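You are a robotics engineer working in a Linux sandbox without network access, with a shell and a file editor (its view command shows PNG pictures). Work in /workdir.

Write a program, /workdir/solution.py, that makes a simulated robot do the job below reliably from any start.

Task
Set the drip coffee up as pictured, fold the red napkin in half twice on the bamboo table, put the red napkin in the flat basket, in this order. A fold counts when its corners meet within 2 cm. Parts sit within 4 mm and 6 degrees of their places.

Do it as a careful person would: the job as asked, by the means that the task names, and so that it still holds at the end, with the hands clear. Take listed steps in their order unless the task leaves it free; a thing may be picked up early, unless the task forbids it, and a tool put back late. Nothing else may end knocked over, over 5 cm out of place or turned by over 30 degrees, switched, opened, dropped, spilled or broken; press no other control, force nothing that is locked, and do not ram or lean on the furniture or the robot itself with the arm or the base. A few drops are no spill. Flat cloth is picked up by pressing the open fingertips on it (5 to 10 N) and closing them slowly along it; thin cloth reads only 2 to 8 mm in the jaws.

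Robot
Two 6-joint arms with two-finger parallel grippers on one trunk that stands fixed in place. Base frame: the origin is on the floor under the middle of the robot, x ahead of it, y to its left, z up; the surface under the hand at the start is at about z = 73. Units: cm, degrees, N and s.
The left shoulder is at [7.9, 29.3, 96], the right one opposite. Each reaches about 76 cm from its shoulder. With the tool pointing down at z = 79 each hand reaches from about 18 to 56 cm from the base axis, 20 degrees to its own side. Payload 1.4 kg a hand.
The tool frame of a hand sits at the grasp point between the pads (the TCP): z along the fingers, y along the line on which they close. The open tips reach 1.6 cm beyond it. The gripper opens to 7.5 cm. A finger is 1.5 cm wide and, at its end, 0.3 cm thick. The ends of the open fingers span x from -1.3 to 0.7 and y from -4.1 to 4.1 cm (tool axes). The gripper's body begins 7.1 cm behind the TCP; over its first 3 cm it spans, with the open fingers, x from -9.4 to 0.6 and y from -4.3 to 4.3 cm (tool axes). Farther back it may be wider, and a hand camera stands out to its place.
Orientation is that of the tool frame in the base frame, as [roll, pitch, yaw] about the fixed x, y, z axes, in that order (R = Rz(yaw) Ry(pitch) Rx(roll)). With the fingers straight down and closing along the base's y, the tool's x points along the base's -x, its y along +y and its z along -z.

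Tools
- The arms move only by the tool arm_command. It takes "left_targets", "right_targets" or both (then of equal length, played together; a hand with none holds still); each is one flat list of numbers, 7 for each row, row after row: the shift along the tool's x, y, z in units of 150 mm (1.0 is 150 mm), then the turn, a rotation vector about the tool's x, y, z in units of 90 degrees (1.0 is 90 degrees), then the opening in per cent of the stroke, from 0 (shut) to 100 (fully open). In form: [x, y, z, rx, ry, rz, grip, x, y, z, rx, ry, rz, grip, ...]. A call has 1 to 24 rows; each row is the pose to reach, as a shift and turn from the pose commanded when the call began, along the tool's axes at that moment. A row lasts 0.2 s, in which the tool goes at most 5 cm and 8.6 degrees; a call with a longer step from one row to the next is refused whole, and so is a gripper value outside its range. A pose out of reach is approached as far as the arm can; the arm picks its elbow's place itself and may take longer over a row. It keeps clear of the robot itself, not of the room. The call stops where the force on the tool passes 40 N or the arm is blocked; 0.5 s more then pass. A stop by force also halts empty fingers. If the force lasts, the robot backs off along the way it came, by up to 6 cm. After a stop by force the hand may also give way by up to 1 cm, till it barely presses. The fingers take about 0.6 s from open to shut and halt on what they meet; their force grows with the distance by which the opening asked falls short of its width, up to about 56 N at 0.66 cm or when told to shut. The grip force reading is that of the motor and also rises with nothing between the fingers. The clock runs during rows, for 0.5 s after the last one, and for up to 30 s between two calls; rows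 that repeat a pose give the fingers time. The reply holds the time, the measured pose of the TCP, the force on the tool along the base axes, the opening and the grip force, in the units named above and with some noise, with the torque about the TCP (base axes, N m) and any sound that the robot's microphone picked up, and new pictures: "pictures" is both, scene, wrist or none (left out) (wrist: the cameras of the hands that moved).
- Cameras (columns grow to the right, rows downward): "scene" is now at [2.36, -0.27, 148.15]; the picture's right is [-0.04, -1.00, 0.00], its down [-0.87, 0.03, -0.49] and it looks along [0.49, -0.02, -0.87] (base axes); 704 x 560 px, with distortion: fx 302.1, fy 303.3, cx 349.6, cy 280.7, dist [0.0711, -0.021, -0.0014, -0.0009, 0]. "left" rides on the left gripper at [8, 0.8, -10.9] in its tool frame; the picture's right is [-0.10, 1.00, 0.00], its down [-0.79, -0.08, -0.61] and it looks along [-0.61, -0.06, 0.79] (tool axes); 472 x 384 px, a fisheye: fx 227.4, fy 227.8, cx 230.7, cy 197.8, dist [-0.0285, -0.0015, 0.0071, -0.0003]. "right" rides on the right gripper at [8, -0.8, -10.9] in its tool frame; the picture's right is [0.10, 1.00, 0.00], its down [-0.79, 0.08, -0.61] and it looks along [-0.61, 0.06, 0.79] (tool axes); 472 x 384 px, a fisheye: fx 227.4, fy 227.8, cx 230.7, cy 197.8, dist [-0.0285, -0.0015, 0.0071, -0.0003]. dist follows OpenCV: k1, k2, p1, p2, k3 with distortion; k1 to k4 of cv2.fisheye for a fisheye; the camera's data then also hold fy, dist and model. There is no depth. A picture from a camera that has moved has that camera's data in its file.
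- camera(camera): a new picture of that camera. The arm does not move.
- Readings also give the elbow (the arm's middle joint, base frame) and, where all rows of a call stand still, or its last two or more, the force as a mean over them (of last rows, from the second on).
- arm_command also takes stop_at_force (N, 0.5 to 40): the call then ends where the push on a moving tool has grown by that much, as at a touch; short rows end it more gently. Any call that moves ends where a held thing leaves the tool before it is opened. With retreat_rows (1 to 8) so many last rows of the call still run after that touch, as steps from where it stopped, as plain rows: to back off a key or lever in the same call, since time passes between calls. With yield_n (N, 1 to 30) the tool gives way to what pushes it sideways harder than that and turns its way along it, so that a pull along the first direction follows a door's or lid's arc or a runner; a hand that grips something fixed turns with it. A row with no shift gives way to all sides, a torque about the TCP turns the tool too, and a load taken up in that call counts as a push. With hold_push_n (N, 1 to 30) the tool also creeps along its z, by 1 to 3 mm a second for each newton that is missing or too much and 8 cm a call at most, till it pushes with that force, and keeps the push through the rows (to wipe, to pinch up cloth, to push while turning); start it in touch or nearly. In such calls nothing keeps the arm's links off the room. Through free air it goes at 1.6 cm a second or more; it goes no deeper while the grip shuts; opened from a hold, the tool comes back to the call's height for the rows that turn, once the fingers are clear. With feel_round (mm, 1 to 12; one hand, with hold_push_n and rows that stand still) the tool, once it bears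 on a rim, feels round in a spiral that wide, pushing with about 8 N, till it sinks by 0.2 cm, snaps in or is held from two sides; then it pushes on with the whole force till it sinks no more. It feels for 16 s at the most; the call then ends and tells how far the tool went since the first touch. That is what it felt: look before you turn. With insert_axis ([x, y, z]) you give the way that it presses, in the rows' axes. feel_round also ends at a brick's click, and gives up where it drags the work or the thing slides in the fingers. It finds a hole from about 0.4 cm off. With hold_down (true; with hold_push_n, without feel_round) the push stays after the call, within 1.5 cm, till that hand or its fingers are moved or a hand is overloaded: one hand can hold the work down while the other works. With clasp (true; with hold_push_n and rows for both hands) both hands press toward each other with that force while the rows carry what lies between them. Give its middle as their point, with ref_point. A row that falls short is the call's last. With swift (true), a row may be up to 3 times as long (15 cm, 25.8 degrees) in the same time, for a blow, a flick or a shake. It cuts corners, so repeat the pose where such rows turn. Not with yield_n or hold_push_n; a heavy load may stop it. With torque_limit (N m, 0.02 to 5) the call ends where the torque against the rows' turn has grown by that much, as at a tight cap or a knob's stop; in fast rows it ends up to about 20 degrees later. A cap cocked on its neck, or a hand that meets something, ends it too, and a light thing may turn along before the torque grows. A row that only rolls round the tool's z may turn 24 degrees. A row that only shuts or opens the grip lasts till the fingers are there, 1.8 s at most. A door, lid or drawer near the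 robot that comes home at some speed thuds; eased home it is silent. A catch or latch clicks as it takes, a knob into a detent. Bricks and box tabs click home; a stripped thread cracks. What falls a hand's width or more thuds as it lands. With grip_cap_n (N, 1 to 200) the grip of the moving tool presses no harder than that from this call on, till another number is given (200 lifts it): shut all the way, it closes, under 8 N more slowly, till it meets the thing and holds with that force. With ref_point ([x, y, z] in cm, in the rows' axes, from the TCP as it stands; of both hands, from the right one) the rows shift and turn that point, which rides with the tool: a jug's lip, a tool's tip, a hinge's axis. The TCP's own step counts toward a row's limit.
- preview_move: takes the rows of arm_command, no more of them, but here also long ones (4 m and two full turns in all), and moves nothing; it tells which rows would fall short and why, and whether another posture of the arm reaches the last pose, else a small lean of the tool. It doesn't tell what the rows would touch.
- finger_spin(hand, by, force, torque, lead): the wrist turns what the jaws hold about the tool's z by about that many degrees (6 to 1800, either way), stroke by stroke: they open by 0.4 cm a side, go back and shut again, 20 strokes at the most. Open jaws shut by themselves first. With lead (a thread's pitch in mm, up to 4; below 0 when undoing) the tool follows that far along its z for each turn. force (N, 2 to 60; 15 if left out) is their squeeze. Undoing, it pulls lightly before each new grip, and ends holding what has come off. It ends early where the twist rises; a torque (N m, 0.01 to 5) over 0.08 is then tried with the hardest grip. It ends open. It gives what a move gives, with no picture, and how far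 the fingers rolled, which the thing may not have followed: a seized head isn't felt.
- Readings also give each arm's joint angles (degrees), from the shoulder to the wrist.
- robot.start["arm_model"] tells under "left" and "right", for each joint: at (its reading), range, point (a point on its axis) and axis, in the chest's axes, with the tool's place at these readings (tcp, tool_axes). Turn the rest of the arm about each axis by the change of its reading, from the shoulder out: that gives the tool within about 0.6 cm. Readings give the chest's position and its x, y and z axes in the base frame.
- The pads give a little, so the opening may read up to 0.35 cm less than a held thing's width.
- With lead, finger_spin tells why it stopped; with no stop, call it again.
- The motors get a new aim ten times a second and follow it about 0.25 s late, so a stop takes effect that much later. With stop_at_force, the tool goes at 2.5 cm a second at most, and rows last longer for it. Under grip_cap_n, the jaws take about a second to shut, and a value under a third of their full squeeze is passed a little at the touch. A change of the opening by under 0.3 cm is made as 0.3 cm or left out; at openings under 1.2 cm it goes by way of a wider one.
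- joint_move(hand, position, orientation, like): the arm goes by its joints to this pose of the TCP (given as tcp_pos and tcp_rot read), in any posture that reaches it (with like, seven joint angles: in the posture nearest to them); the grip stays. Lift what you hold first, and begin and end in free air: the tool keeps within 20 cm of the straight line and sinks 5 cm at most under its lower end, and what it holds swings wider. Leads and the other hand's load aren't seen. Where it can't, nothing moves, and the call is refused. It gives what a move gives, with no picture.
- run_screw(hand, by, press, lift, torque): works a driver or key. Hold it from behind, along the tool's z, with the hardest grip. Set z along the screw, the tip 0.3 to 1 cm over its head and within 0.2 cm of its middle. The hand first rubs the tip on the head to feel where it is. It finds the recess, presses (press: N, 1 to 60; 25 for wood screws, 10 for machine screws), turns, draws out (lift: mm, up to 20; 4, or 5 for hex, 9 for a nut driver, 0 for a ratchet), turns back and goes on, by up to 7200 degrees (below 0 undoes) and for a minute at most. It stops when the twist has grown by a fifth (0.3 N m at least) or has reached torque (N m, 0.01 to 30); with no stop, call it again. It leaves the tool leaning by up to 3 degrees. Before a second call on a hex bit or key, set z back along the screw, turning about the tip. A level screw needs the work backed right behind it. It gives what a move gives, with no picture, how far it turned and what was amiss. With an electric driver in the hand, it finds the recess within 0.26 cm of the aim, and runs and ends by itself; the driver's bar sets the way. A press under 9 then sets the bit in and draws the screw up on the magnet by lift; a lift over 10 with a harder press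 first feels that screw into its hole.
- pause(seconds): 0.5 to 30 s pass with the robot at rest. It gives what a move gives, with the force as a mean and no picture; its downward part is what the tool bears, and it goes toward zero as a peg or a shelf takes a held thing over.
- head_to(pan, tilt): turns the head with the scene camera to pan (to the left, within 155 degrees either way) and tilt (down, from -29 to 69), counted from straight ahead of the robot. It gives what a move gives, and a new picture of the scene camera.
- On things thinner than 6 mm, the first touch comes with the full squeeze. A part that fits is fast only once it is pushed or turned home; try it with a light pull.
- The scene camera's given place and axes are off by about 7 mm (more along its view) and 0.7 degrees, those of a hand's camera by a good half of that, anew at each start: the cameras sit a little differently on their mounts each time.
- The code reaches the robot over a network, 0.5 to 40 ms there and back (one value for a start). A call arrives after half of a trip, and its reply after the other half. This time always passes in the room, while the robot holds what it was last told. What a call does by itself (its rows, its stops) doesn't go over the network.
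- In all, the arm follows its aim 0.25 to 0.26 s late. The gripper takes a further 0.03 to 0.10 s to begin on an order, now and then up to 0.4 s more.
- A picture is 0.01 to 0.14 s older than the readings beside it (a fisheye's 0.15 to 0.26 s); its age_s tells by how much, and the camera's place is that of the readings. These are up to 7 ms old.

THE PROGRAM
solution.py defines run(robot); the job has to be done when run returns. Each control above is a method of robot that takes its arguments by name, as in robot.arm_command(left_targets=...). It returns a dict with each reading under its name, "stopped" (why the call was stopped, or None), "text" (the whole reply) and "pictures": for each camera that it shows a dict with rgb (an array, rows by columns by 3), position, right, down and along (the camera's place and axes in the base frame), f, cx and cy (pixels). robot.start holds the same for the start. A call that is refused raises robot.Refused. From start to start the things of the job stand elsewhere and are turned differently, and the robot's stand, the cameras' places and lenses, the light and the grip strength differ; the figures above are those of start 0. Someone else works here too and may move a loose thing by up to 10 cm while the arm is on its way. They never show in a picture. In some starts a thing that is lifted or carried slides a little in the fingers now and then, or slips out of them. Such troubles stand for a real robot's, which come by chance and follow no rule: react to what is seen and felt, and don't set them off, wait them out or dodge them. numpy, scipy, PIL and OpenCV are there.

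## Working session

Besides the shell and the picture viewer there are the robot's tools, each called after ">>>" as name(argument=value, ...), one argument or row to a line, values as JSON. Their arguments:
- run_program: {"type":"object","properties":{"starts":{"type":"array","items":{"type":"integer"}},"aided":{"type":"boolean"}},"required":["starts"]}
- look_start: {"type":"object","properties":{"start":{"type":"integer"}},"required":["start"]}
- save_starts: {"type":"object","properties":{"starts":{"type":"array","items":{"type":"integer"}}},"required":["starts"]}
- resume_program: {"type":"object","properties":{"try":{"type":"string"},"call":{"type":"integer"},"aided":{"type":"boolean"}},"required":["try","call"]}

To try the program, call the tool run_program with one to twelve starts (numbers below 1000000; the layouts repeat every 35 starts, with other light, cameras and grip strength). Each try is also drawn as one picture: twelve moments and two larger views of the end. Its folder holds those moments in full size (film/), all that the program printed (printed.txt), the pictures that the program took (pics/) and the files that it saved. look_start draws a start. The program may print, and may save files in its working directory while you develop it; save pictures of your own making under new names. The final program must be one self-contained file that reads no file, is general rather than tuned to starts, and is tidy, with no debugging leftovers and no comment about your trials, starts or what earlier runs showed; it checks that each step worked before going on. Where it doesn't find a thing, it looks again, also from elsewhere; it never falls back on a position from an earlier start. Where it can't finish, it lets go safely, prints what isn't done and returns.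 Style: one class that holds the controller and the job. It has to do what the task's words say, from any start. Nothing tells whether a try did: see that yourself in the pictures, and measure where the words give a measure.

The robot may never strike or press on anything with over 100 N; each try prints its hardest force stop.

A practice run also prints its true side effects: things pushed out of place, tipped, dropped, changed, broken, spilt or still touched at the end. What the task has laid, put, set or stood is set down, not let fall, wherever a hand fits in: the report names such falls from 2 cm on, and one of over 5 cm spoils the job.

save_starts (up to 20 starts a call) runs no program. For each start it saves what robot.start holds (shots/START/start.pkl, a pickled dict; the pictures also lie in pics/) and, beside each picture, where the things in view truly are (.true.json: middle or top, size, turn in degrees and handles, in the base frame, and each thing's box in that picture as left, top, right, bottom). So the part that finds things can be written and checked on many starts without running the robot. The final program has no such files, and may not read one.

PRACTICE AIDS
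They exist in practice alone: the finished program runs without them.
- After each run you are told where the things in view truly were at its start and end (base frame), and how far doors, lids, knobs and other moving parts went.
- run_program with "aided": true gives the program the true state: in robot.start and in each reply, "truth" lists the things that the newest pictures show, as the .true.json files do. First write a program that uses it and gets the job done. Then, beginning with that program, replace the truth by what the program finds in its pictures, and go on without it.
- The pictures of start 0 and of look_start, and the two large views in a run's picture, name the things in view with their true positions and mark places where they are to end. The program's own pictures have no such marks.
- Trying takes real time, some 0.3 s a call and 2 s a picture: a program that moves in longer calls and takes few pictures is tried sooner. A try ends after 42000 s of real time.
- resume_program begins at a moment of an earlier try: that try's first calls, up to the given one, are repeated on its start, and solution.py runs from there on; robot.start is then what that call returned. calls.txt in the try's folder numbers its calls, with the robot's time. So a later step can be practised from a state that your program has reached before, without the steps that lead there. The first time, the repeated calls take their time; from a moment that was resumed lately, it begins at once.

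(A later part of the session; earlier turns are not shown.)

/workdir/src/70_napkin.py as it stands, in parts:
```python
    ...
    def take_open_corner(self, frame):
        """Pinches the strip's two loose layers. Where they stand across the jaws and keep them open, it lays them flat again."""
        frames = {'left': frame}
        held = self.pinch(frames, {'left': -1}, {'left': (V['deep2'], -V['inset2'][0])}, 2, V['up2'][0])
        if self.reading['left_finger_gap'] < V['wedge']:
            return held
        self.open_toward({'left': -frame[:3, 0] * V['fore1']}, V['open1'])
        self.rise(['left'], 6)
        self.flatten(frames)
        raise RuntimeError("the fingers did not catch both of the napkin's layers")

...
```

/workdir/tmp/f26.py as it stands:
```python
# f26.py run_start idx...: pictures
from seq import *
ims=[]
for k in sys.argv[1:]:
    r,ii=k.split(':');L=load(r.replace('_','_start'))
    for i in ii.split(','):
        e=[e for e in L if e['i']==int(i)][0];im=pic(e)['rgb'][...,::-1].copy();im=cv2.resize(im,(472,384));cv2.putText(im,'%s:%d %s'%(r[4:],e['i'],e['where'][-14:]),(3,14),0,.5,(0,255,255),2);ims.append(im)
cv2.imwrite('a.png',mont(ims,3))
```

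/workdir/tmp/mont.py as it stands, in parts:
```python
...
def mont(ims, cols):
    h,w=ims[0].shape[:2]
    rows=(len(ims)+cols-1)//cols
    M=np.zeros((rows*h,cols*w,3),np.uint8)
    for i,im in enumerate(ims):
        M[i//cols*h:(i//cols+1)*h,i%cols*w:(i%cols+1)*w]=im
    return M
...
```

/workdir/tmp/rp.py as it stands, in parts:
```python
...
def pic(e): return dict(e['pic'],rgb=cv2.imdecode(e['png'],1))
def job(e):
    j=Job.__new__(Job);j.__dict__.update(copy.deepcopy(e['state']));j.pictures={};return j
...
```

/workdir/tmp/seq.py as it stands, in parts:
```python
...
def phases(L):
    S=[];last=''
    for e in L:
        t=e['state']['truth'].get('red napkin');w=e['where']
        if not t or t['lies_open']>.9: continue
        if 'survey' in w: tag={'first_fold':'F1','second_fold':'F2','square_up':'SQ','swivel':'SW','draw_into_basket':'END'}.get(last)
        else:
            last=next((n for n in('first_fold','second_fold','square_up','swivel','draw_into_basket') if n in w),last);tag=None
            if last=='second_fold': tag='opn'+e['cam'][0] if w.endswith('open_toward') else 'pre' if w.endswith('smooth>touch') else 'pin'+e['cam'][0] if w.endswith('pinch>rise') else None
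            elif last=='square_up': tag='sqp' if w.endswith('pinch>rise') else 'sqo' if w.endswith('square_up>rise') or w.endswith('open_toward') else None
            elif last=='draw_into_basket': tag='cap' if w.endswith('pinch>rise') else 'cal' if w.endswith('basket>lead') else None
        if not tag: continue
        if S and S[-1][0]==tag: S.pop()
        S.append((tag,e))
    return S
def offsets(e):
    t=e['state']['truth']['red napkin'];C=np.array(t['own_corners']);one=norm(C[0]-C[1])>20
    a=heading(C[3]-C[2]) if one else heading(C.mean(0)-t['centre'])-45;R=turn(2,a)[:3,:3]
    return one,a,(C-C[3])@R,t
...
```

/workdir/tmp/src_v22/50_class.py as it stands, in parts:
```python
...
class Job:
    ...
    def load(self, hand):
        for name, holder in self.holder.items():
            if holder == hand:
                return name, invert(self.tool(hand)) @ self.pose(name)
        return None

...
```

View /workdir/tmp/a.png

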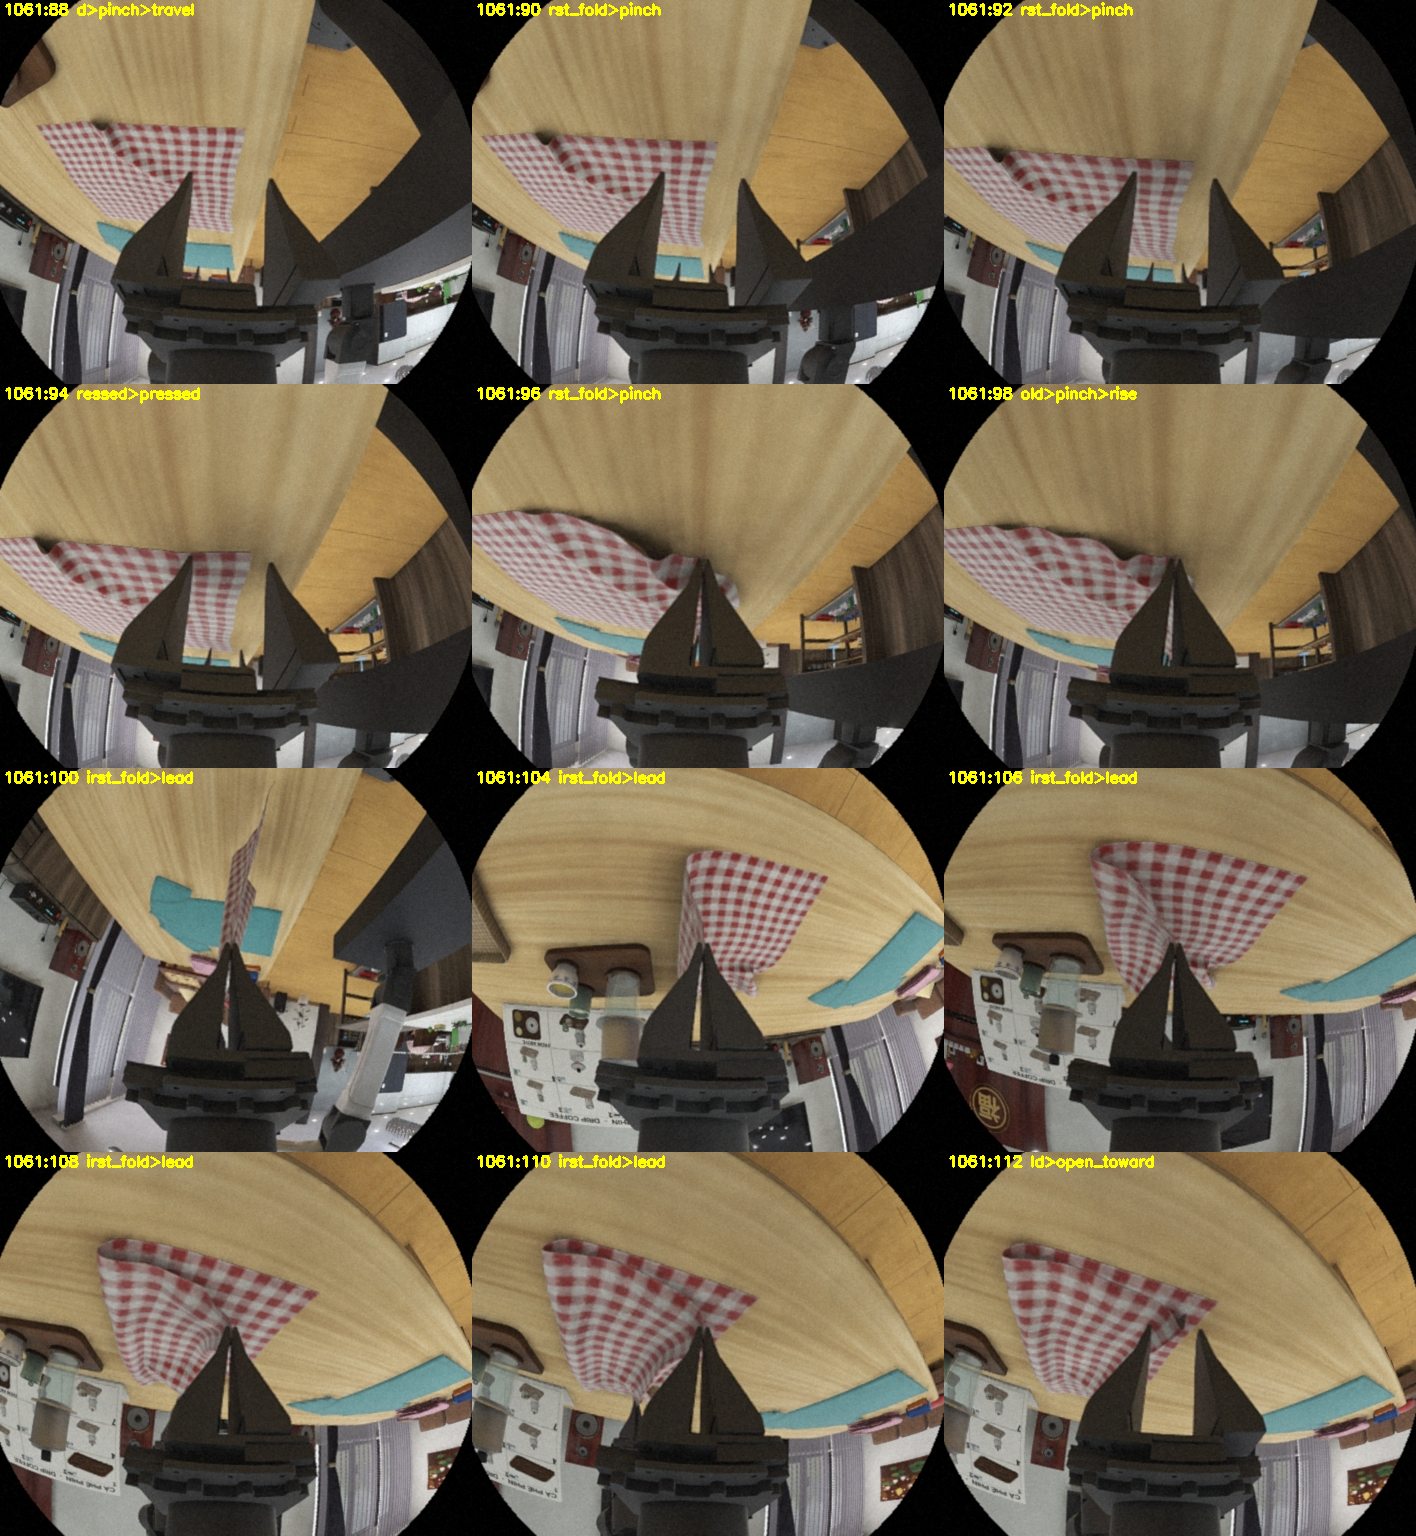

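```bash
cd /workdir/tmp && cat > f57.py <<'EOF'
# f57.py RUN..: lengths of the hems during fold 1
from seq import *
for run in sys.argv[1:]:
  for d in sorted(glob.glob('/workdir/runs/'+run+'_*')):
    L=load(d.split('/')[-1]);P=phases(L);F1=[e for t,e in P if t=='F1']
    if not F1: continue
    E=[e for e in L if 'first_fold' in e['where'] and e['cam']=='left'];tc=lambda e:np.array(e['state']['truth']['red napkin']['own_corners'])
    sides=lambda e:norm(tc(e)-np.roll(tc(e),-1,0),axis=1)
    p=[e for e in E if e['where'].endswith('pressed')][0];le=[e for e in E if e['where'].endswith('first_fold>lead')]
    _,a,C1,_=offsets(F1[0])
    print(run,d[-4:],'D' if 'draw_back' in E[0]['where'] else ' ','sides',sides(p).round(1),'moved',(tc(p)-tc(E[0]))[:,0].round(1),'hang %.1f %.1f laid %.1f F1 %.1f %.1f'%(sides(le[0])[2],sides(le[1])[2],sides(le[2])[2],sides(F1[0])[2],sides(F1[0])[0]),'res',C1[0,:2].round(1),(C1[1]-C1[2])[:2].round(1))
EOF
python3 f57.py 047 048 049; python3 f26.py 048_1061:89,99,101,103,105,109
```

```text
047 1016   sides [30.4 30.2 30.2 30.1] moved [0.2 0.1 0.  0. ] hang 29.8 30.2 laid 30.2 F1 30.3 29.8 res [-0.6  0.2] [-0.1 -0.9]
047 1020   sides [30.2 30.1 30.2 29.8] moved [0.5 0.2 0.  0. ] hang 29.9 30.2 laid 30.4 F1 30.2 30.0 res [ 0.6 -1.5] [ 0.9 -0.3]
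047 1021   sides [30.3 30.4 30.3 30.3] moved [0. 0. 0. 0.] hang 29.4 30.1 laid 30.3 F1 30.1 29.9 res [-0.  -0.2] [ 0.2 -0.3]
047 1022 D sides [30.4 26.7 30.3 27.3] moved [5.8 5.7 2.  2.8] hang 27.7 29.8 laid 30.3 F1 30.2 30.1 res [-0.2  0.1] [-0.1 -0.5]
047 1024   sides [30.2 29.9 30.2 30.1] moved [ 0.3  0.4 -0.1  0. ] hang 29.7 30.2 laid 30.3 F1 30.2 29.9 res [-0.6 -0.6] [-0.3 -0.8]
047 1031   sides [30.3 30.1 30.3 30.2] moved [0.2 0.2 0.  0. ] hang 28.5 30.1 laid 30.2 F1 30.1 29.8 res [-0.3 -0.8] [0.  0.1]
047 1032   sides [30.3 29.8 30.2 30.3] moved [0.  0.6 0.  0. ] hang 27.8 30.0 laid 30.2 F1 30.3 30.0 res [-0.3  0.1] [-0.  -0.8]
047 1038   sides [30.1 29.3 30.2 30.2] moved [ 0.1  1.  -0.1  0. ] hang 29.7 30.0 laid 30.3 F1 30.3 29.9 res [-0.7  0.5] [-0.4 -0.6]
047 1039   sides [30.1 30.  30.3 30.3] moved [0.  0.4 0.  0. ] hang 27.8 30.1 laid 30.3 F1 30.1 29.9 res [ 0.4 -1. ] [ 0.6 -0.2]
047 1040   sides [30.1 29.9 30.2 30.1] moved [0.2 0.5 0.  0. ] hang 28.5 30.2 laid 30.3 F1 30.2 30.0 res [ 0.5 -1.4] [ 0.7 -0.7]
047 1042   sides [30.3 30.1 30.2 30.1] moved [0.2 0.3 0.  0. ] hang 28.1 30.1 laid 30.2 F1 30.2 30.0 res [-0.1  0. ] [ 0.1 -0.2]
048 1051   sides [30.3 29.9 30.2 30.3] moved [0.  0.4 0.  0. ] hang 29.3 30.2 laid 30.2 F1 30.3 29.5 res [ 0.4 -1.7] [ 1.2 -0.8]
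048 1053   sides [29.6 29.3 30.3 30.1] moved [0.2 1.  0.  0. ] hang 26.3 30.1 laid 30.3 F1 30.3 30.0 res [ 0.3 -1.2] [ 0.6 -1.1]
048 1058   sides [30.3 30.3 30.3 30.3] moved [0.  0.1 0.  0. ] hang 29.8 29.9 laid 30.2 F1 30.2 29.6 res [ 0.4 -1.4] [ 0.9 -0.6]
048 1060   sides [30.3 30.2 30.2 30.2] moved [0.1 0.2 0.  0. ] hang 27.4 30.1 laid 30.3 F1 30.2 30.1 res [ 0.3 -0.6] [ 0.4 -0.6]
048 1061 D sides [30.3 28.3 30.3 30.2] moved [1.5 2.8 0.7 1.3] hang 26.9 29.3 laid 26.6 F1 28.2 28.9 res [ 3.4 -0.7] [2.7 0.6]
048 1063   sides [30.2 30.  30.2 30.3] moved [0.  0.4 0.  0. ] hang 27.8 30.1 laid 30.2 F1 30.2 29.8 res [ 0.6 -1.2] [ 1.  -0.2]
048 1070 D sides [30.3 28.7 30.3 29.4] moved [3.6 3.2 1.3 2.5] hang 29.2 30.2 laid 30.2 F1 29.6 30.0 res [-0.7 -1.3] [-1.  -3.1]
048 1076 D sides [30.3 28.6 30.3 29.9] moved [1.1 1.8 0.1 0.6] hang 27.4 30.2 laid 30.3 F1 29.7 29.1 res [ 0.8 -2.2] [ 1.3 -0.6]
048 1078   sides [30.2 29.8 30.3 30.1] moved [ 0.3  0.4 -0.1  0. ] hang 29.8 30.2 laid 30.2 F1 30.3 30.1 res [ 0.4 -0.8] [ 0.6 -0.7]
048 1083   sides [30.2 30.  30.2 30.3] moved [0.  0.3 0.  0. ] hang 28.9 30.3 laid 30.2 F1 30.2 30.0 res [ 0.5 -1.8] [ 0.7 -0.6]
048 t846   sides [30.3 30.4 30.3 30.3] moved [0. 0. 0. 0.] hang 28.8 30.2 laid 30.3 F1 30.2 29.8 res [ 0.9 -1.5] [1.4 0.4]
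048 t864   sides [30.3 29.3 30.3 29.9] moved [0.5 1.  0.  0. ] hang 29.3 29.9 laid 30.3 F1 30.0 29.7 res [-0.7  0.3] [-0.4 -1.1]
049 1085   sides [30.3 30.1 30.2 30.2] moved [0.1 0.2 0.  0. ] hang 29.8 30.1 laid 30.2 F1 30.2 29.8 res [ 0.6 -1.5] [ 1.  -0.3]
049 1087 D sides [30.3 28.2 30.3 29.9] moved [1.6 2.8 0.6 1.1] hang 27.7 29.5 laid 30.2 F1 30.2 30.0 res [ 0.4 -0.9] [0.6 0.4]
049 1090   sides [30.3 29.7 30.2 30.1] moved [0.2 0.6 0.  0. ] hang 26.6 30.0 laid 30.3 F1 30.2 30.0 res [-0.1 -0.8] [ 0.2 -1.2]
049 1092 D sides [30.3 24.1 30.3 25.1] moved [6.9 7.1 0.8 1.7] hang 29.3 30.1 laid 30.4 F1 30.2 30.0 res [ 0.7 -1.3] [ 0.9 -0.3]
049 1094 D sides [30.3 28.1 30.3 30. ] moved [2.2 2.9 0.5 1.7] hang 25.6 29.6 laid 30.1 F1 30.3 30.0 res [-0.7 -0.4] [-0.4 -1.1]
049 1097   sides [30.2 30.  30.2 30.2] moved [0.1 0.4 0.  0. ] hang 27.1 30.2 laid 30.3 F1 30.2 29.9 res [ 0.6 -1.8] [ 0.9 -0.4]
049 1101   sides [30.3 30.1 30.3 30.1] moved [0.3 0.2 0.  0. ] hang 27.9 30.1 laid 30.2 F1 30.2 29.6 res [ 0.4 -0.7] [1.1 0.4]
049 1105 D sides [30.3 27.9 30.2 29.6] moved [3.1 3.3 0.7 2.2] hang 28.5 30.1 laid 30.2 F1 30.2 28.9 res [ 0.2 -1.3] [ 1.6 -0.3]
049 1108 D sides [30.3 28.8 30.3 29.9] moved [1.1 1.8 0.2 0.7] hang 27.6 29.9 laid 30.2 F1 30.2 29.4 res [ 0.7 -1.3] [1.5 0.6]
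049 1113   sides [29.5 29.3 30.2 30.1] moved [ 0.2  1.  -0.1  0. ] hang 29.8 30.1 laid 30.3 F1 30.0 28.7 res [ 0.8 -2. ] [2.1 0.1]
049 1116   sides [30.4 30.1 30.2 29.9] moved [0.5 0.3 0.  0. ] hang 27.3 29.3 laid 30.1 F1 30.3 29.8 res [ 0.4 -0.4] [0.9 0.9]
049 1118   sides [30.1 29.9 30.2 30.1] moved [0.2 0.4 0.  0. ] hang 29.8 30.1 laid 30.3 F1 30.1 29.8 res [ 0.5 -0.9] [ 0.8 -0. ]
```

View /workdir/tmp/a.png

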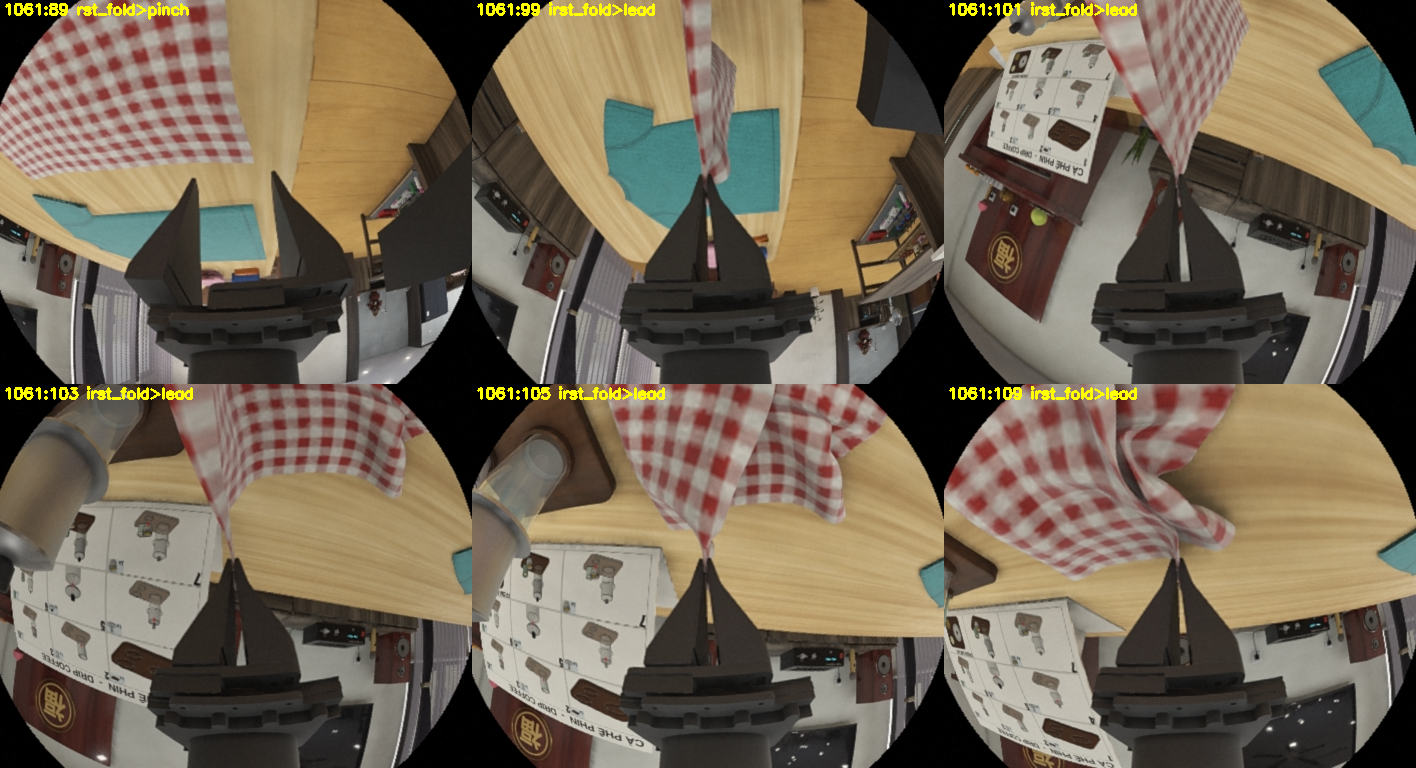

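```bash
cd /workdir/tmp && python3 f56.py right 048 049; cat f46.py | head -30; python3 f46.py 047 048 049 | cut -c1-160
```

```text
048 1051  * 0.1, 0.3,-0.2 | * 0.2, 0.3,-0.2 | * 0.3, 0.3,-0.3 |   0.3, 0.2,-0.3 | tip  2.5,-2.7,2.0 held  1.9,-3.1,1.9 res  1.2,-0.8  lean 17
048 1053  * 0.0, 0.1,-0.1 | * 0.1, 0.2,-0.1 | * 0.1, 0.1,-0.2 |   0.2, 0.0,-0.1 | tip  2.2,-2.9,2.1 held  1.2,-3.3,2.1 res  0.6,-1.1  lean 17
048 1058  * 0.1, 0.2,-0.1 | * 0.2, 0.4,-0.3 | * 0.2, 0.3,-0.5 |   0.2, 0.1,-0.4 | tip  2.2,-2.7,1.7 held  1.4,-2.8,1.9 res  0.9,-0.6  lean 13
048 1060  * 0.1, 0.2,-0.1 | * 0.2, 0.4,-0.3 | * 0.2, 0.2,-0.2 |   0.2, 0.1,-0.2 | tip  2.3,-2.9,2.0 held  1.2,-3.5,2.3 res  0.4,-0.6  lean 19
048 1061  * 0.2, 0.4,-0.1 | * 0.0, 0.2,-0.1 | * 0.2, 0.2,-0.2 |   0.2, 0.1,-0.1 | tip  2.6,-2.6,2.2 held  1.9,-3.2,2.2 res  2.7, 0.6  lean 15
048 1063  * 0.1, 0.1,-0.1 | * 0.1, 0.2,-0.2 | * 0.3, 0.5,-0.5 |   0.4, 0.4,-0.4 | tip  2.6,-2.6,1.6 held  1.7,-3.2,1.5 res  1.0,-0.2  lean 19
048 1070  * 0.1, 0.2,-0.1 | * 0.1, 0.2,-0.2 | * 0.2, 0.2,-0.2 |   0.2, 0.1,-0.2 | tip  2.5,-3.0,2.0 held  1.3,-3.4,2.3 res -1.0,-3.1  lean 15
048 1076  * 0.0, 0.1,-0.1 | * 0.2, 0.2,-0.2 | * 0.2, 0.2,-0.2 |   0.2, 0.1,-0.2 | tip  2.6,-2.8,2.0 held  2.0,-3.0,1.9 res  1.3,-0.6  lean 14
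048 1078  * 0.0, 0.1,-0.1 | * 0.1, 0.2,-0.1 | * 0.1, 0.2,-0.1 |   0.3, 0.3,-0.2 | tip  2.4,-3.0,2.2 held  1.4,-3.7,2.1 res  0.6,-0.7  lean 19
048 1083  * 0.1, 0.2,-0.1 | * 0.1, 0.3,-0.2 | * 0.2, 0.2,-0.2 |   0.2, 0.1,-0.2 | tip  2.3,-2.8,2.0 held  1.6,-3.2,2.0 res  0.7,-0.6  lean 15
048 t846  * 0.1, 0.2,-0.1 | * 0.1, 0.2,-0.2 | * 0.2, 0.2,-0.3 |   0.2, 0.1,-0.3 | tip  2.4,-2.8,1.9 held  1.4,-3.2,2.0 res  1.4, 0.4  lean 14
048 t864  * 0.1, 0.1,-0.1 | * 0.1, 0.2,-0.1 | * 0.1, 0.2,-0.1 |   0.2, 0.1,-0.1 | tip  2.6,-3.1,2.3 held  0.8,-3.6,2.3 res -0.4,-1.1  lean 20
049 1085  * 0.1, 0.2,-0.1 | * 0.1, 0.2,-0.2 |   0.1, 0.2,-0.1 |   0.1, 0.2,-0.2 | tip  2.1,-2.5,1.9 held  1.6,-3.1,1.6 res  1.0,-0.3  lean 14
049 1087  * 0.1, 0.2,-0.1 | * 0.2, 0.2,-0.2 | * 0.3, 0.3,-0.3 |   0.2, 0.1,-0.2 | tip  2.6,-2.5,2.0 held  1.5,-3.0,2.2 res  0.6, 0.4  lean 19
049 1090  * 0.1, 0.1,-0.1 | * 0.2, 0.3,-0.2 | * 0.2, 0.3,-0.1 |   0.2, 0.1,-0.1 | tip  2.4,-2.4,2.1 held  1.0,-3.1,2.0 res  0.2,-1.2  lean 18
049 1092  * 0.1, 0.2,-0.1 | * 0.2, 0.3,-0.3 | * 0.3, 0.3,-0.5 |   0.3, 0.1,-0.5 | tip  2.5,-2.3,1.6 held  1.3,-2.6,1.7 res  0.9,-0.3  lean 16
049 1094  * 0.1, 0.3,-0.2 | * 0.2, 0.3,-0.3 | * 0.4, 0.3,-0.4 |   0.4, 0.3,-0.3 | tip  2.3,-2.3,1.9 held  0.9,-2.9,2.0 res -0.4,-1.1  lean 14
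049 1097  * 0.1, 0.3,-0.1 | * 0.2, 0.3,-0.2 | * 0.3, 0.2,-0.3 |   0.3, 0.2,-0.3 | tip  2.5,-2.4,2.0 held  1.7,-2.8,1.9 res  0.9,-0.4  lean 17
049 1101  * 0.1, 0.2,-0.1 | * 0.2, 0.4,-0.3 | * 0.3, 0.4,-0.3 |   0.4, 0.3,-0.3 | tip  2.5,-2.1,2.0 held  1.5,-2.6,1.9 res  1.1, 0.4  lean 20
049 1105  * 0.0, 0.1,-0.1 | * 0.1, 0.2,-0.2 | * 0.2, 0.2,-0.2 |   0.2, 0.2,-0.2 | tip  2.4,-2.4,2.1 held  1.6,-3.0,2.3 res  1.6,-0.3  lean 14
049 1108  * 0.2, 0.4,-0.2 | * 0.3, 0.5,-0.4 | * 0.7, 0.5,-0.5 |   0.7, 0.2,-0.5 | tip  2.8,-2.0,1.7 held  1.8,-2.2,1.5 res  1.5, 0.6  lean 17
049 1113  * 0.1, 0.2,-0.1 | * 0.1, 0.3,-0.2 | * 0.6, 0.6,-0.6 |   0.6, 0.7,-0.6 | tip  3.2,-1.8,1.6 held  2.5,-2.7,1.8 res  2.1, 0.1  lean 17
049 1116  * 0.0, 0.1,-0.1 | * 0.1, 0.2,-0.2 | * 0.1, 0.1,-0.1 |   0.1, 0.0,-0.1 | tip  2.4,-2.7,2.2 held  1.1,-3.2,1.8 res  0.9, 0.9  lean 16
049 1118  * 0.1, 0.2,-0.1 | * 0.1, 0.2,-0.2 | * 0.2, 0.1,-0.2 |   0.1, 0.1,-0.2 | tip  2.2,-2.4,2.0 held  1.2,-2.8,2.1 res  0.8,-0.0  lean 13
# f46.py RUN..: fold-1 tilts at pinch and release vs outcome
from seq import *
rows=[]
for run in sys.argv[1:]:
  for d in sorted(glob.glob('/workdir/runs/'+run+'_*')):
    L=load(d.split('/')[-1]);P=phases(L);F1=[e for t,e in P if t=='F1'];F=[e for t,e in P if t in('F2','pre') and not offsets(e)[0]]
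    if not F1: continue
    _,a,C1,_=offsets(F1[0]);R=turn(2,a)[:3,:3]
    E=[e for e in L if 'first_fold' in e['where'] and e['cam']=='left'];i=max(n for n,e in enumerate(E) if e['where'].endswith('open_toward'))
    p=max(n for n,e in enumerate(E) if e['where'].endswith('pressed'))
    tp,tr=E[p]['state']['tilts'],E[i]['state']['tilts'];j=job(E[i]);k=int(d.split('start')[1]);C=np.array(E[i]['state']['truth']['red napkin']['own_corners'])
    f=lambda v:'%4.0f%4.0f'%tuple(v[:2]);g=lambda v:'%4.1f,%4.1f'%tuple(v[:2])
    s='%s %4d L%2d e%2.0f a%3.0f c3 %2.0f,%2.0f | L pin%s rel%s | R pin%s rel%s | 0-3 %s 1-2 %s'%(run,k,k%35,j.edge,a,*C[3,:2],f(tp['left']),f(tr['left']),f(tp['right']),f(tr['right']),g(C1[0]),g(C1[1]-C1[2]))
    if F: Cf=offsets(F[-1])[2];s+=' | c0 %s c1 %s c2 %s'%(g(Cf[0]),g(Cf[1]),g(Cf[2]))
    rows.append((tr['left'][0]-tp['left'][0],s))
for _,s in sorted(rows): print(s)
047 1039 L24 e36 a 11 c3 68,13 | L pin   0  21 rel -25  42 | R pin   0  21 rel  12  32 | 0-3  0.4,-1.0 1-2  0.6,-0.2 | c0 -0.1, 0.4 c1  1.4,-0.8 c2 -0.4, 0.4
049 1116 L31 e35 a 12 c3 69,15 | L pin   0  21 rel -24  41 | R pin   0  21 rel  14  32 | 0-3  0.4,-0.4 1-2  0.9, 0.9 | c0 -0.2, 2.2 c1  2.1, 1.3 c2 -0.9, 2.2
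047 1020 L 5 e36 a 13 c3 69,17 | L pin   0  21 rel -24  42 | R pin   0  21 rel  15  34 | 0-3  0.6,-1.5 1-2  0.9,-0.3 | c0  0.4,-0.2 c1  0.0,-0.7 c2 -1.1,-0.8
047 1031 L16 e36 a  8 c3 70,15 | L pin   0  21 rel -21  39 | R pin   0  21 rel  12  32 | 0-3 -0.3,-0.8 1-2  0.0, 0.1 | c0 -0.2, 1.2 c1  1.2,-0.8 c2  0.3,-0.4
049 1094 L 9 e35 a 14 c3 69,14 | L pin   0  24 rel -21  36 | R pin   0  24 rel  10  34 | 0-3 -0.7,-0.4 1-2 -0.4,-1.1 | c0 -0.9, 1.4 c1  0.6,-0.1 c2 -1.1, 2.0
049 1090 L 5 e36 a 11 c3 70,17 | L pin   0  21 rel -21  40 | R pin   0  21 rel  13  37 | 0-3 -0.1,-0.8 1-2  0.2,-1.2 | c0 -0.0, 0.2 c1  0.4,-0.2 c2 -0.1, 0.9
049 1101 L16 e34 a  8 c3 69,14 | L pin   0  21 rel -21  39 | R pin   0  21 rel  11  36 | 0-3  0.4,-0.7 1-2  1.1, 0.4 | c0  0.5, 0.6 c1  0.8,-0.0 c2 -0.1,-0.7
047 1042 L27 e35 a  9 c3 69,14 | L pin   0  21 rel -20  40 | R pin   0  21 rel   7  35 | 0-3 -0.1, 0.0 1-2  0.1,-0.2
047 1024 L 9 e36 a  9 c3 69,15 | L pin   0  21 rel -19  37 | R pin   0  21 rel   9  32 | 0-3 -0.6,-0.6 1-2 -0.3,-0.8 | c0 -0.5, 1.5 c1  0.6, 0.5 c2 -0.7, 1.1
048  864 L24 e34 a  8 c3 66,14 | L pin   0  21 rel -18  34 | R pin   0  21 rel   6  31 | 0-3 -0.7, 0.3 1-2 -0.4,-1.1 | c0 -0.4, 1.4 c1  1.2,-0.7 c2 -0.0, 0.4
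047 1032 L17 e33 a  9 c3 68,16 | L pin   0  21 rel -16  34 | R pin   0  21 rel   0  29 | 0-3 -0.3, 0.1 1-2 -0.0,-0.8 | c0 -0.5, 1.2 c1  0.4,-1.4 c2 -0.6,-0.3
048  846 L 6 e25 a 10 c3 58,15 | L pin   2  15 rel -13  25 | R pin  -0  14 rel   7  13 | 0-3  0.9,-1.5 1-2  1.4, 0.4 | c0  1.0,-0.4 c1 -1.1, 0.6 c2 -2.0, 0.3
049 1105 L20 e25 a  8 c3 60,23 | L pin  -0  22 rel -14  26 | R pin  -0  22 rel  13  19 | 0-3  0.2,-1.3 1-2  1.6,-0.3 | c0  0.7,-0.6 c1  0.3, 0.4 c2  0.7, 0.0
047 1022 L 7 e20 a  9 c3 57,12 | L pin  -0  11 rel -14  16 | R pin  -4  11 rel   1   0 | 0-3 -0.2, 0.1 1-2 -0.1,-0.5
048 1051 L 1 e31 a  8 c3 66,17 | L pin  -0  21 rel -12  31 | R pin   0  21 rel   5  29 | 0-3  0.4,-1.7 1-2  1.2,-0.8 | c0  0.7,-1.3 c1  0.6,-1.0 c2  0.7, 0.3
049 1097 L12 e30 a 10 c3 64,18 | L pin   0  21 rel -12  28 | R pin   0  21 rel   7  27 | 0-3  0.6,-1.8 1-2  0.9,-0.4 | c0  1.0,-0.3 c1  1.4,-0.5 c2  1.2, 0.6
047 1016 L 1 e31 a  6 c3 64,17 | L pin  -0  21 rel -11  28 | R pin   0  21 rel   4  22 | 0-3 -0.6, 0.2 1-2 -0.1,-0.9 | c0 -0.3, 1.4 c1 -0.3,-1.1 c2 -0.1, 0.4
048 1083 L33 e26 a  7 c3 61,14 | L pin  -0  15 rel -10  23 | R pin  -0  15 rel  11  20 | 0-3  0.5,-1.8 1-2  0.7,-0.6 | c0  0.3,-0.3 c1 -0.4, 0.3 c2 -0.8, 0.9
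048 1061 L11 e27 a  3 c3 59,21 | L pin   0  24 rel  -9  30 | R pin   0  24 rel  15  23 | 0-3  3.4,-0.7 1-2  2.7, 0.6 | c0  2.1,-3.3 c1 -0.2, 1.2 c2 -2.1, 1.3
049 1113 L28 e31 a  7 c3 65,26 | L pin  -0  21 rel -10  32 | R pin  -3  25 rel  24  33 | 0-3  0.8,-2.0 1-2  2.1, 0.1 | c0  1.0,-1.1 c1 -0.5,-0.0 c2 -11.7,-7.3
048 1078 L28 e30 a  9 c3 64,29 | L pin   0  21 rel  -9  31 | R pin  -0  23 rel  24  34 | 0-3  0.4,-0.8 1-2  0.6,-0.7 | c0  0.2, 0.1 c1 -0.1, 0.4 c2 -0.7, 1.1
048 1063 L13 e29 a 11 c3 62,29 | L pin   0  21 rel  -9  30 | R pin   0  21 rel  22  32 | 0-3  0.6,-1.2 1-2  1.0,-0.2 | c0  0.6,-0.1 c1  0.3, 0.1 c2 -0.7, 1.0
047 1040 L25 e33 a  9 c3 68,21 | L pin   0  21 rel  -8  33 | R pin   0  21 rel   4  33 | 0-3  0.5,-1.4 1-2  0.7,-0.7 | c0  0.4,-0.3 c1  0.1,-0.6 c2 -1.1, 0.5
048 1053 L 3 e30 a 13 c3 64,18 | L pin   0  21 rel  -8  26 | R pin   0  21 rel   7  24 | 0-3  0.3,-1.2 1-2  0.6,-1.1 | c0  0.3,-0.1 c1 -1.1, 0.3 c2 -1.5, 1.1
049 1085 L 0 e25 a  9 c3 60,26 | L pin   0  21 rel  -8  26 | R pin   0  21 rel  28  23 | 0-3  0.6,-1.5 1-2  1.0,-0.3 | c0  0.3, 0.4 c1 -2.0, 0.2 c2 -13.6,-6.7
048 1060 L10 e30 a 10 c3 64,26 | L pin   0  21 rel  -7  28 | R pin   0  21 rel  15  25 | 0-3  0.3,-0.6 1-2  0.4,-0.6 | c0  0.1, 0.3 c1  0.2, 0.2 c2  0.1, 0.4
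049 1118 L33 e25 a  8 c3 60,13 | L pin  -0  14 rel  -6  22 | R pin  -0  14 rel   5  15 | 0-3  0.5,-0.9 1-2  0.8,-0.0 | c0  0.5, 0.1 c1  2.7,-0.5 c2  2.3,-1.2
047 1021 L 6 e26 a  8 c3 58,16 | L pin  -0  15 rel  -6  20 | R pin  -0  15 rel   4  12 | 0-3 -0.0,-0.2 1-2  0.2,-0.3 | c0 -0.0, 1.1 c1  0.3,-0.5 c2 -2.4, 0.4
049 1087 L 2 e30 a 14 c3 61,26 | L pin   0  24 rel  -5  26 | R pin   0  24 rel  13  24 | 0-3  0.4,-0.9 1-2  0.6, 0.4 | c0  0.2, 1.1 c1  0.9, 1.7 c2  1.0, 0.6
049 1092 L 7 e19 a 11 c3 56,13 | L pin  -0  11 rel  -5  20 | R pin  -0  11 rel   2   6 | 0-3  0.7,-1.3 1-2  0.9,-0.3 | c0  0.8,-0.2 c1  2.5,-1.6 c2  2.2,-1.4
049 1108 L23 e31 a 11 c3 65,18 | L pin  -7  22 rel -11  29 | R pin   0  24 rel  -2  30 | 0-3  0.7,-1.3 1-2  1.5, 0.6 | c0  1.0,-0.3 c1  1.6,-0.2 c2  1.0,-1.3
047 1038 L23 e30 a  8 c3 63,15 | L pin  -2  19 rel  -5  23 | R pin  -3  21 rel   2  16 | 0-3 -0.7, 0.5 1-2 -0.4,-0.6 | c0 -1.1, 3.1 c1 -0.8, 2.5 c2 -3.0, 2.4
048 1070 L20 e26 a  7 c3 61,23 | L pin   0  22 rel  -3  24 | R pin   0  22 rel   0  23 | 0-3 -0.7,-1.3 1-2 -1.0,-3.1 | c0 -0.6,-0.7 c1  2.3,-1.8 c2  0.2, 1.2
048 1076 L26 e25 a  6 c3 60,14 | L pin  -0  17 rel  -3  21 | R pin  -0  17 rel   2  21 | 0-3  0.8,-2.2 1-2  1.3,-0.6 | c0  0.8,-0.5 c1  2.3,-0.9 c2  1.5,-0.5
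048 1058 L 8 e20 a 10 c3 55,22 | L pin  -0  11 rel   0  15 | R pin   0  11 rel   1   6 | 0-3  0.4,-1.4 1-2  0.9,-0.6
```

```bash
cd /workdir/tmp && cat > f58.py <<'EOF'
# f58.py RUN...: zoom on the fold-2 left pinch, sorted by dz
from seq import *
ims=[]
for run in sys.argv[1:]:
  for d in sorted(glob.glob('/workdir/runs/'+run+'_*')):
    L=load(d.split('/')[-1]);P=phases(L);F=[e for t,e in P if t=='F2' and not offsets(e)[0]]
    E=[e for e in L if 'second_fold' in e['where'] and e['cam']=='left']
    I=[n for n,e in enumerate(E) if e['where'].endswith('pressed')]
    if not I or not F: continue
    i=I[-1];r=next((n for n in range(i+1,len(E)) if E[n]['where'].endswith('rise')),None)
    e2=E[r];j2=job(e2);one,a,C2,_=offsets(e2)
    if j2.reading['left_finger_gap']>.5: continue
    Cf=offsets(F[-1])[2];row=[]
    for e in (e2,E[r+2]):
        im=pic(e)['rgb'][...,::-1];im=cv2.resize(im[140:250,205:275][::-1,::-1],(140,220),interpolation=cv2.INTER_CUBIC);row.append(im)
    im=np.hstack(row);im=np.clip(im*(190/np.percentile(im,90)),0,255).astype('u1');dz=C2[1,2]-C2[2,2]
    cv2.putText(im,'%s dz%.1f %.1f/%.1f'%(d[-4:],dz,Cf[1,0],Cf[2,0]),(3,14),0,.5,(0,255,255),2);ims.append((dz,len(ims),im))
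cv2.imwrite('a.png',mont([i for _,_,i in sorted(ims)],6))
EOF
python3 f58.py 046 047 048 049
```

```text
(no output)
```

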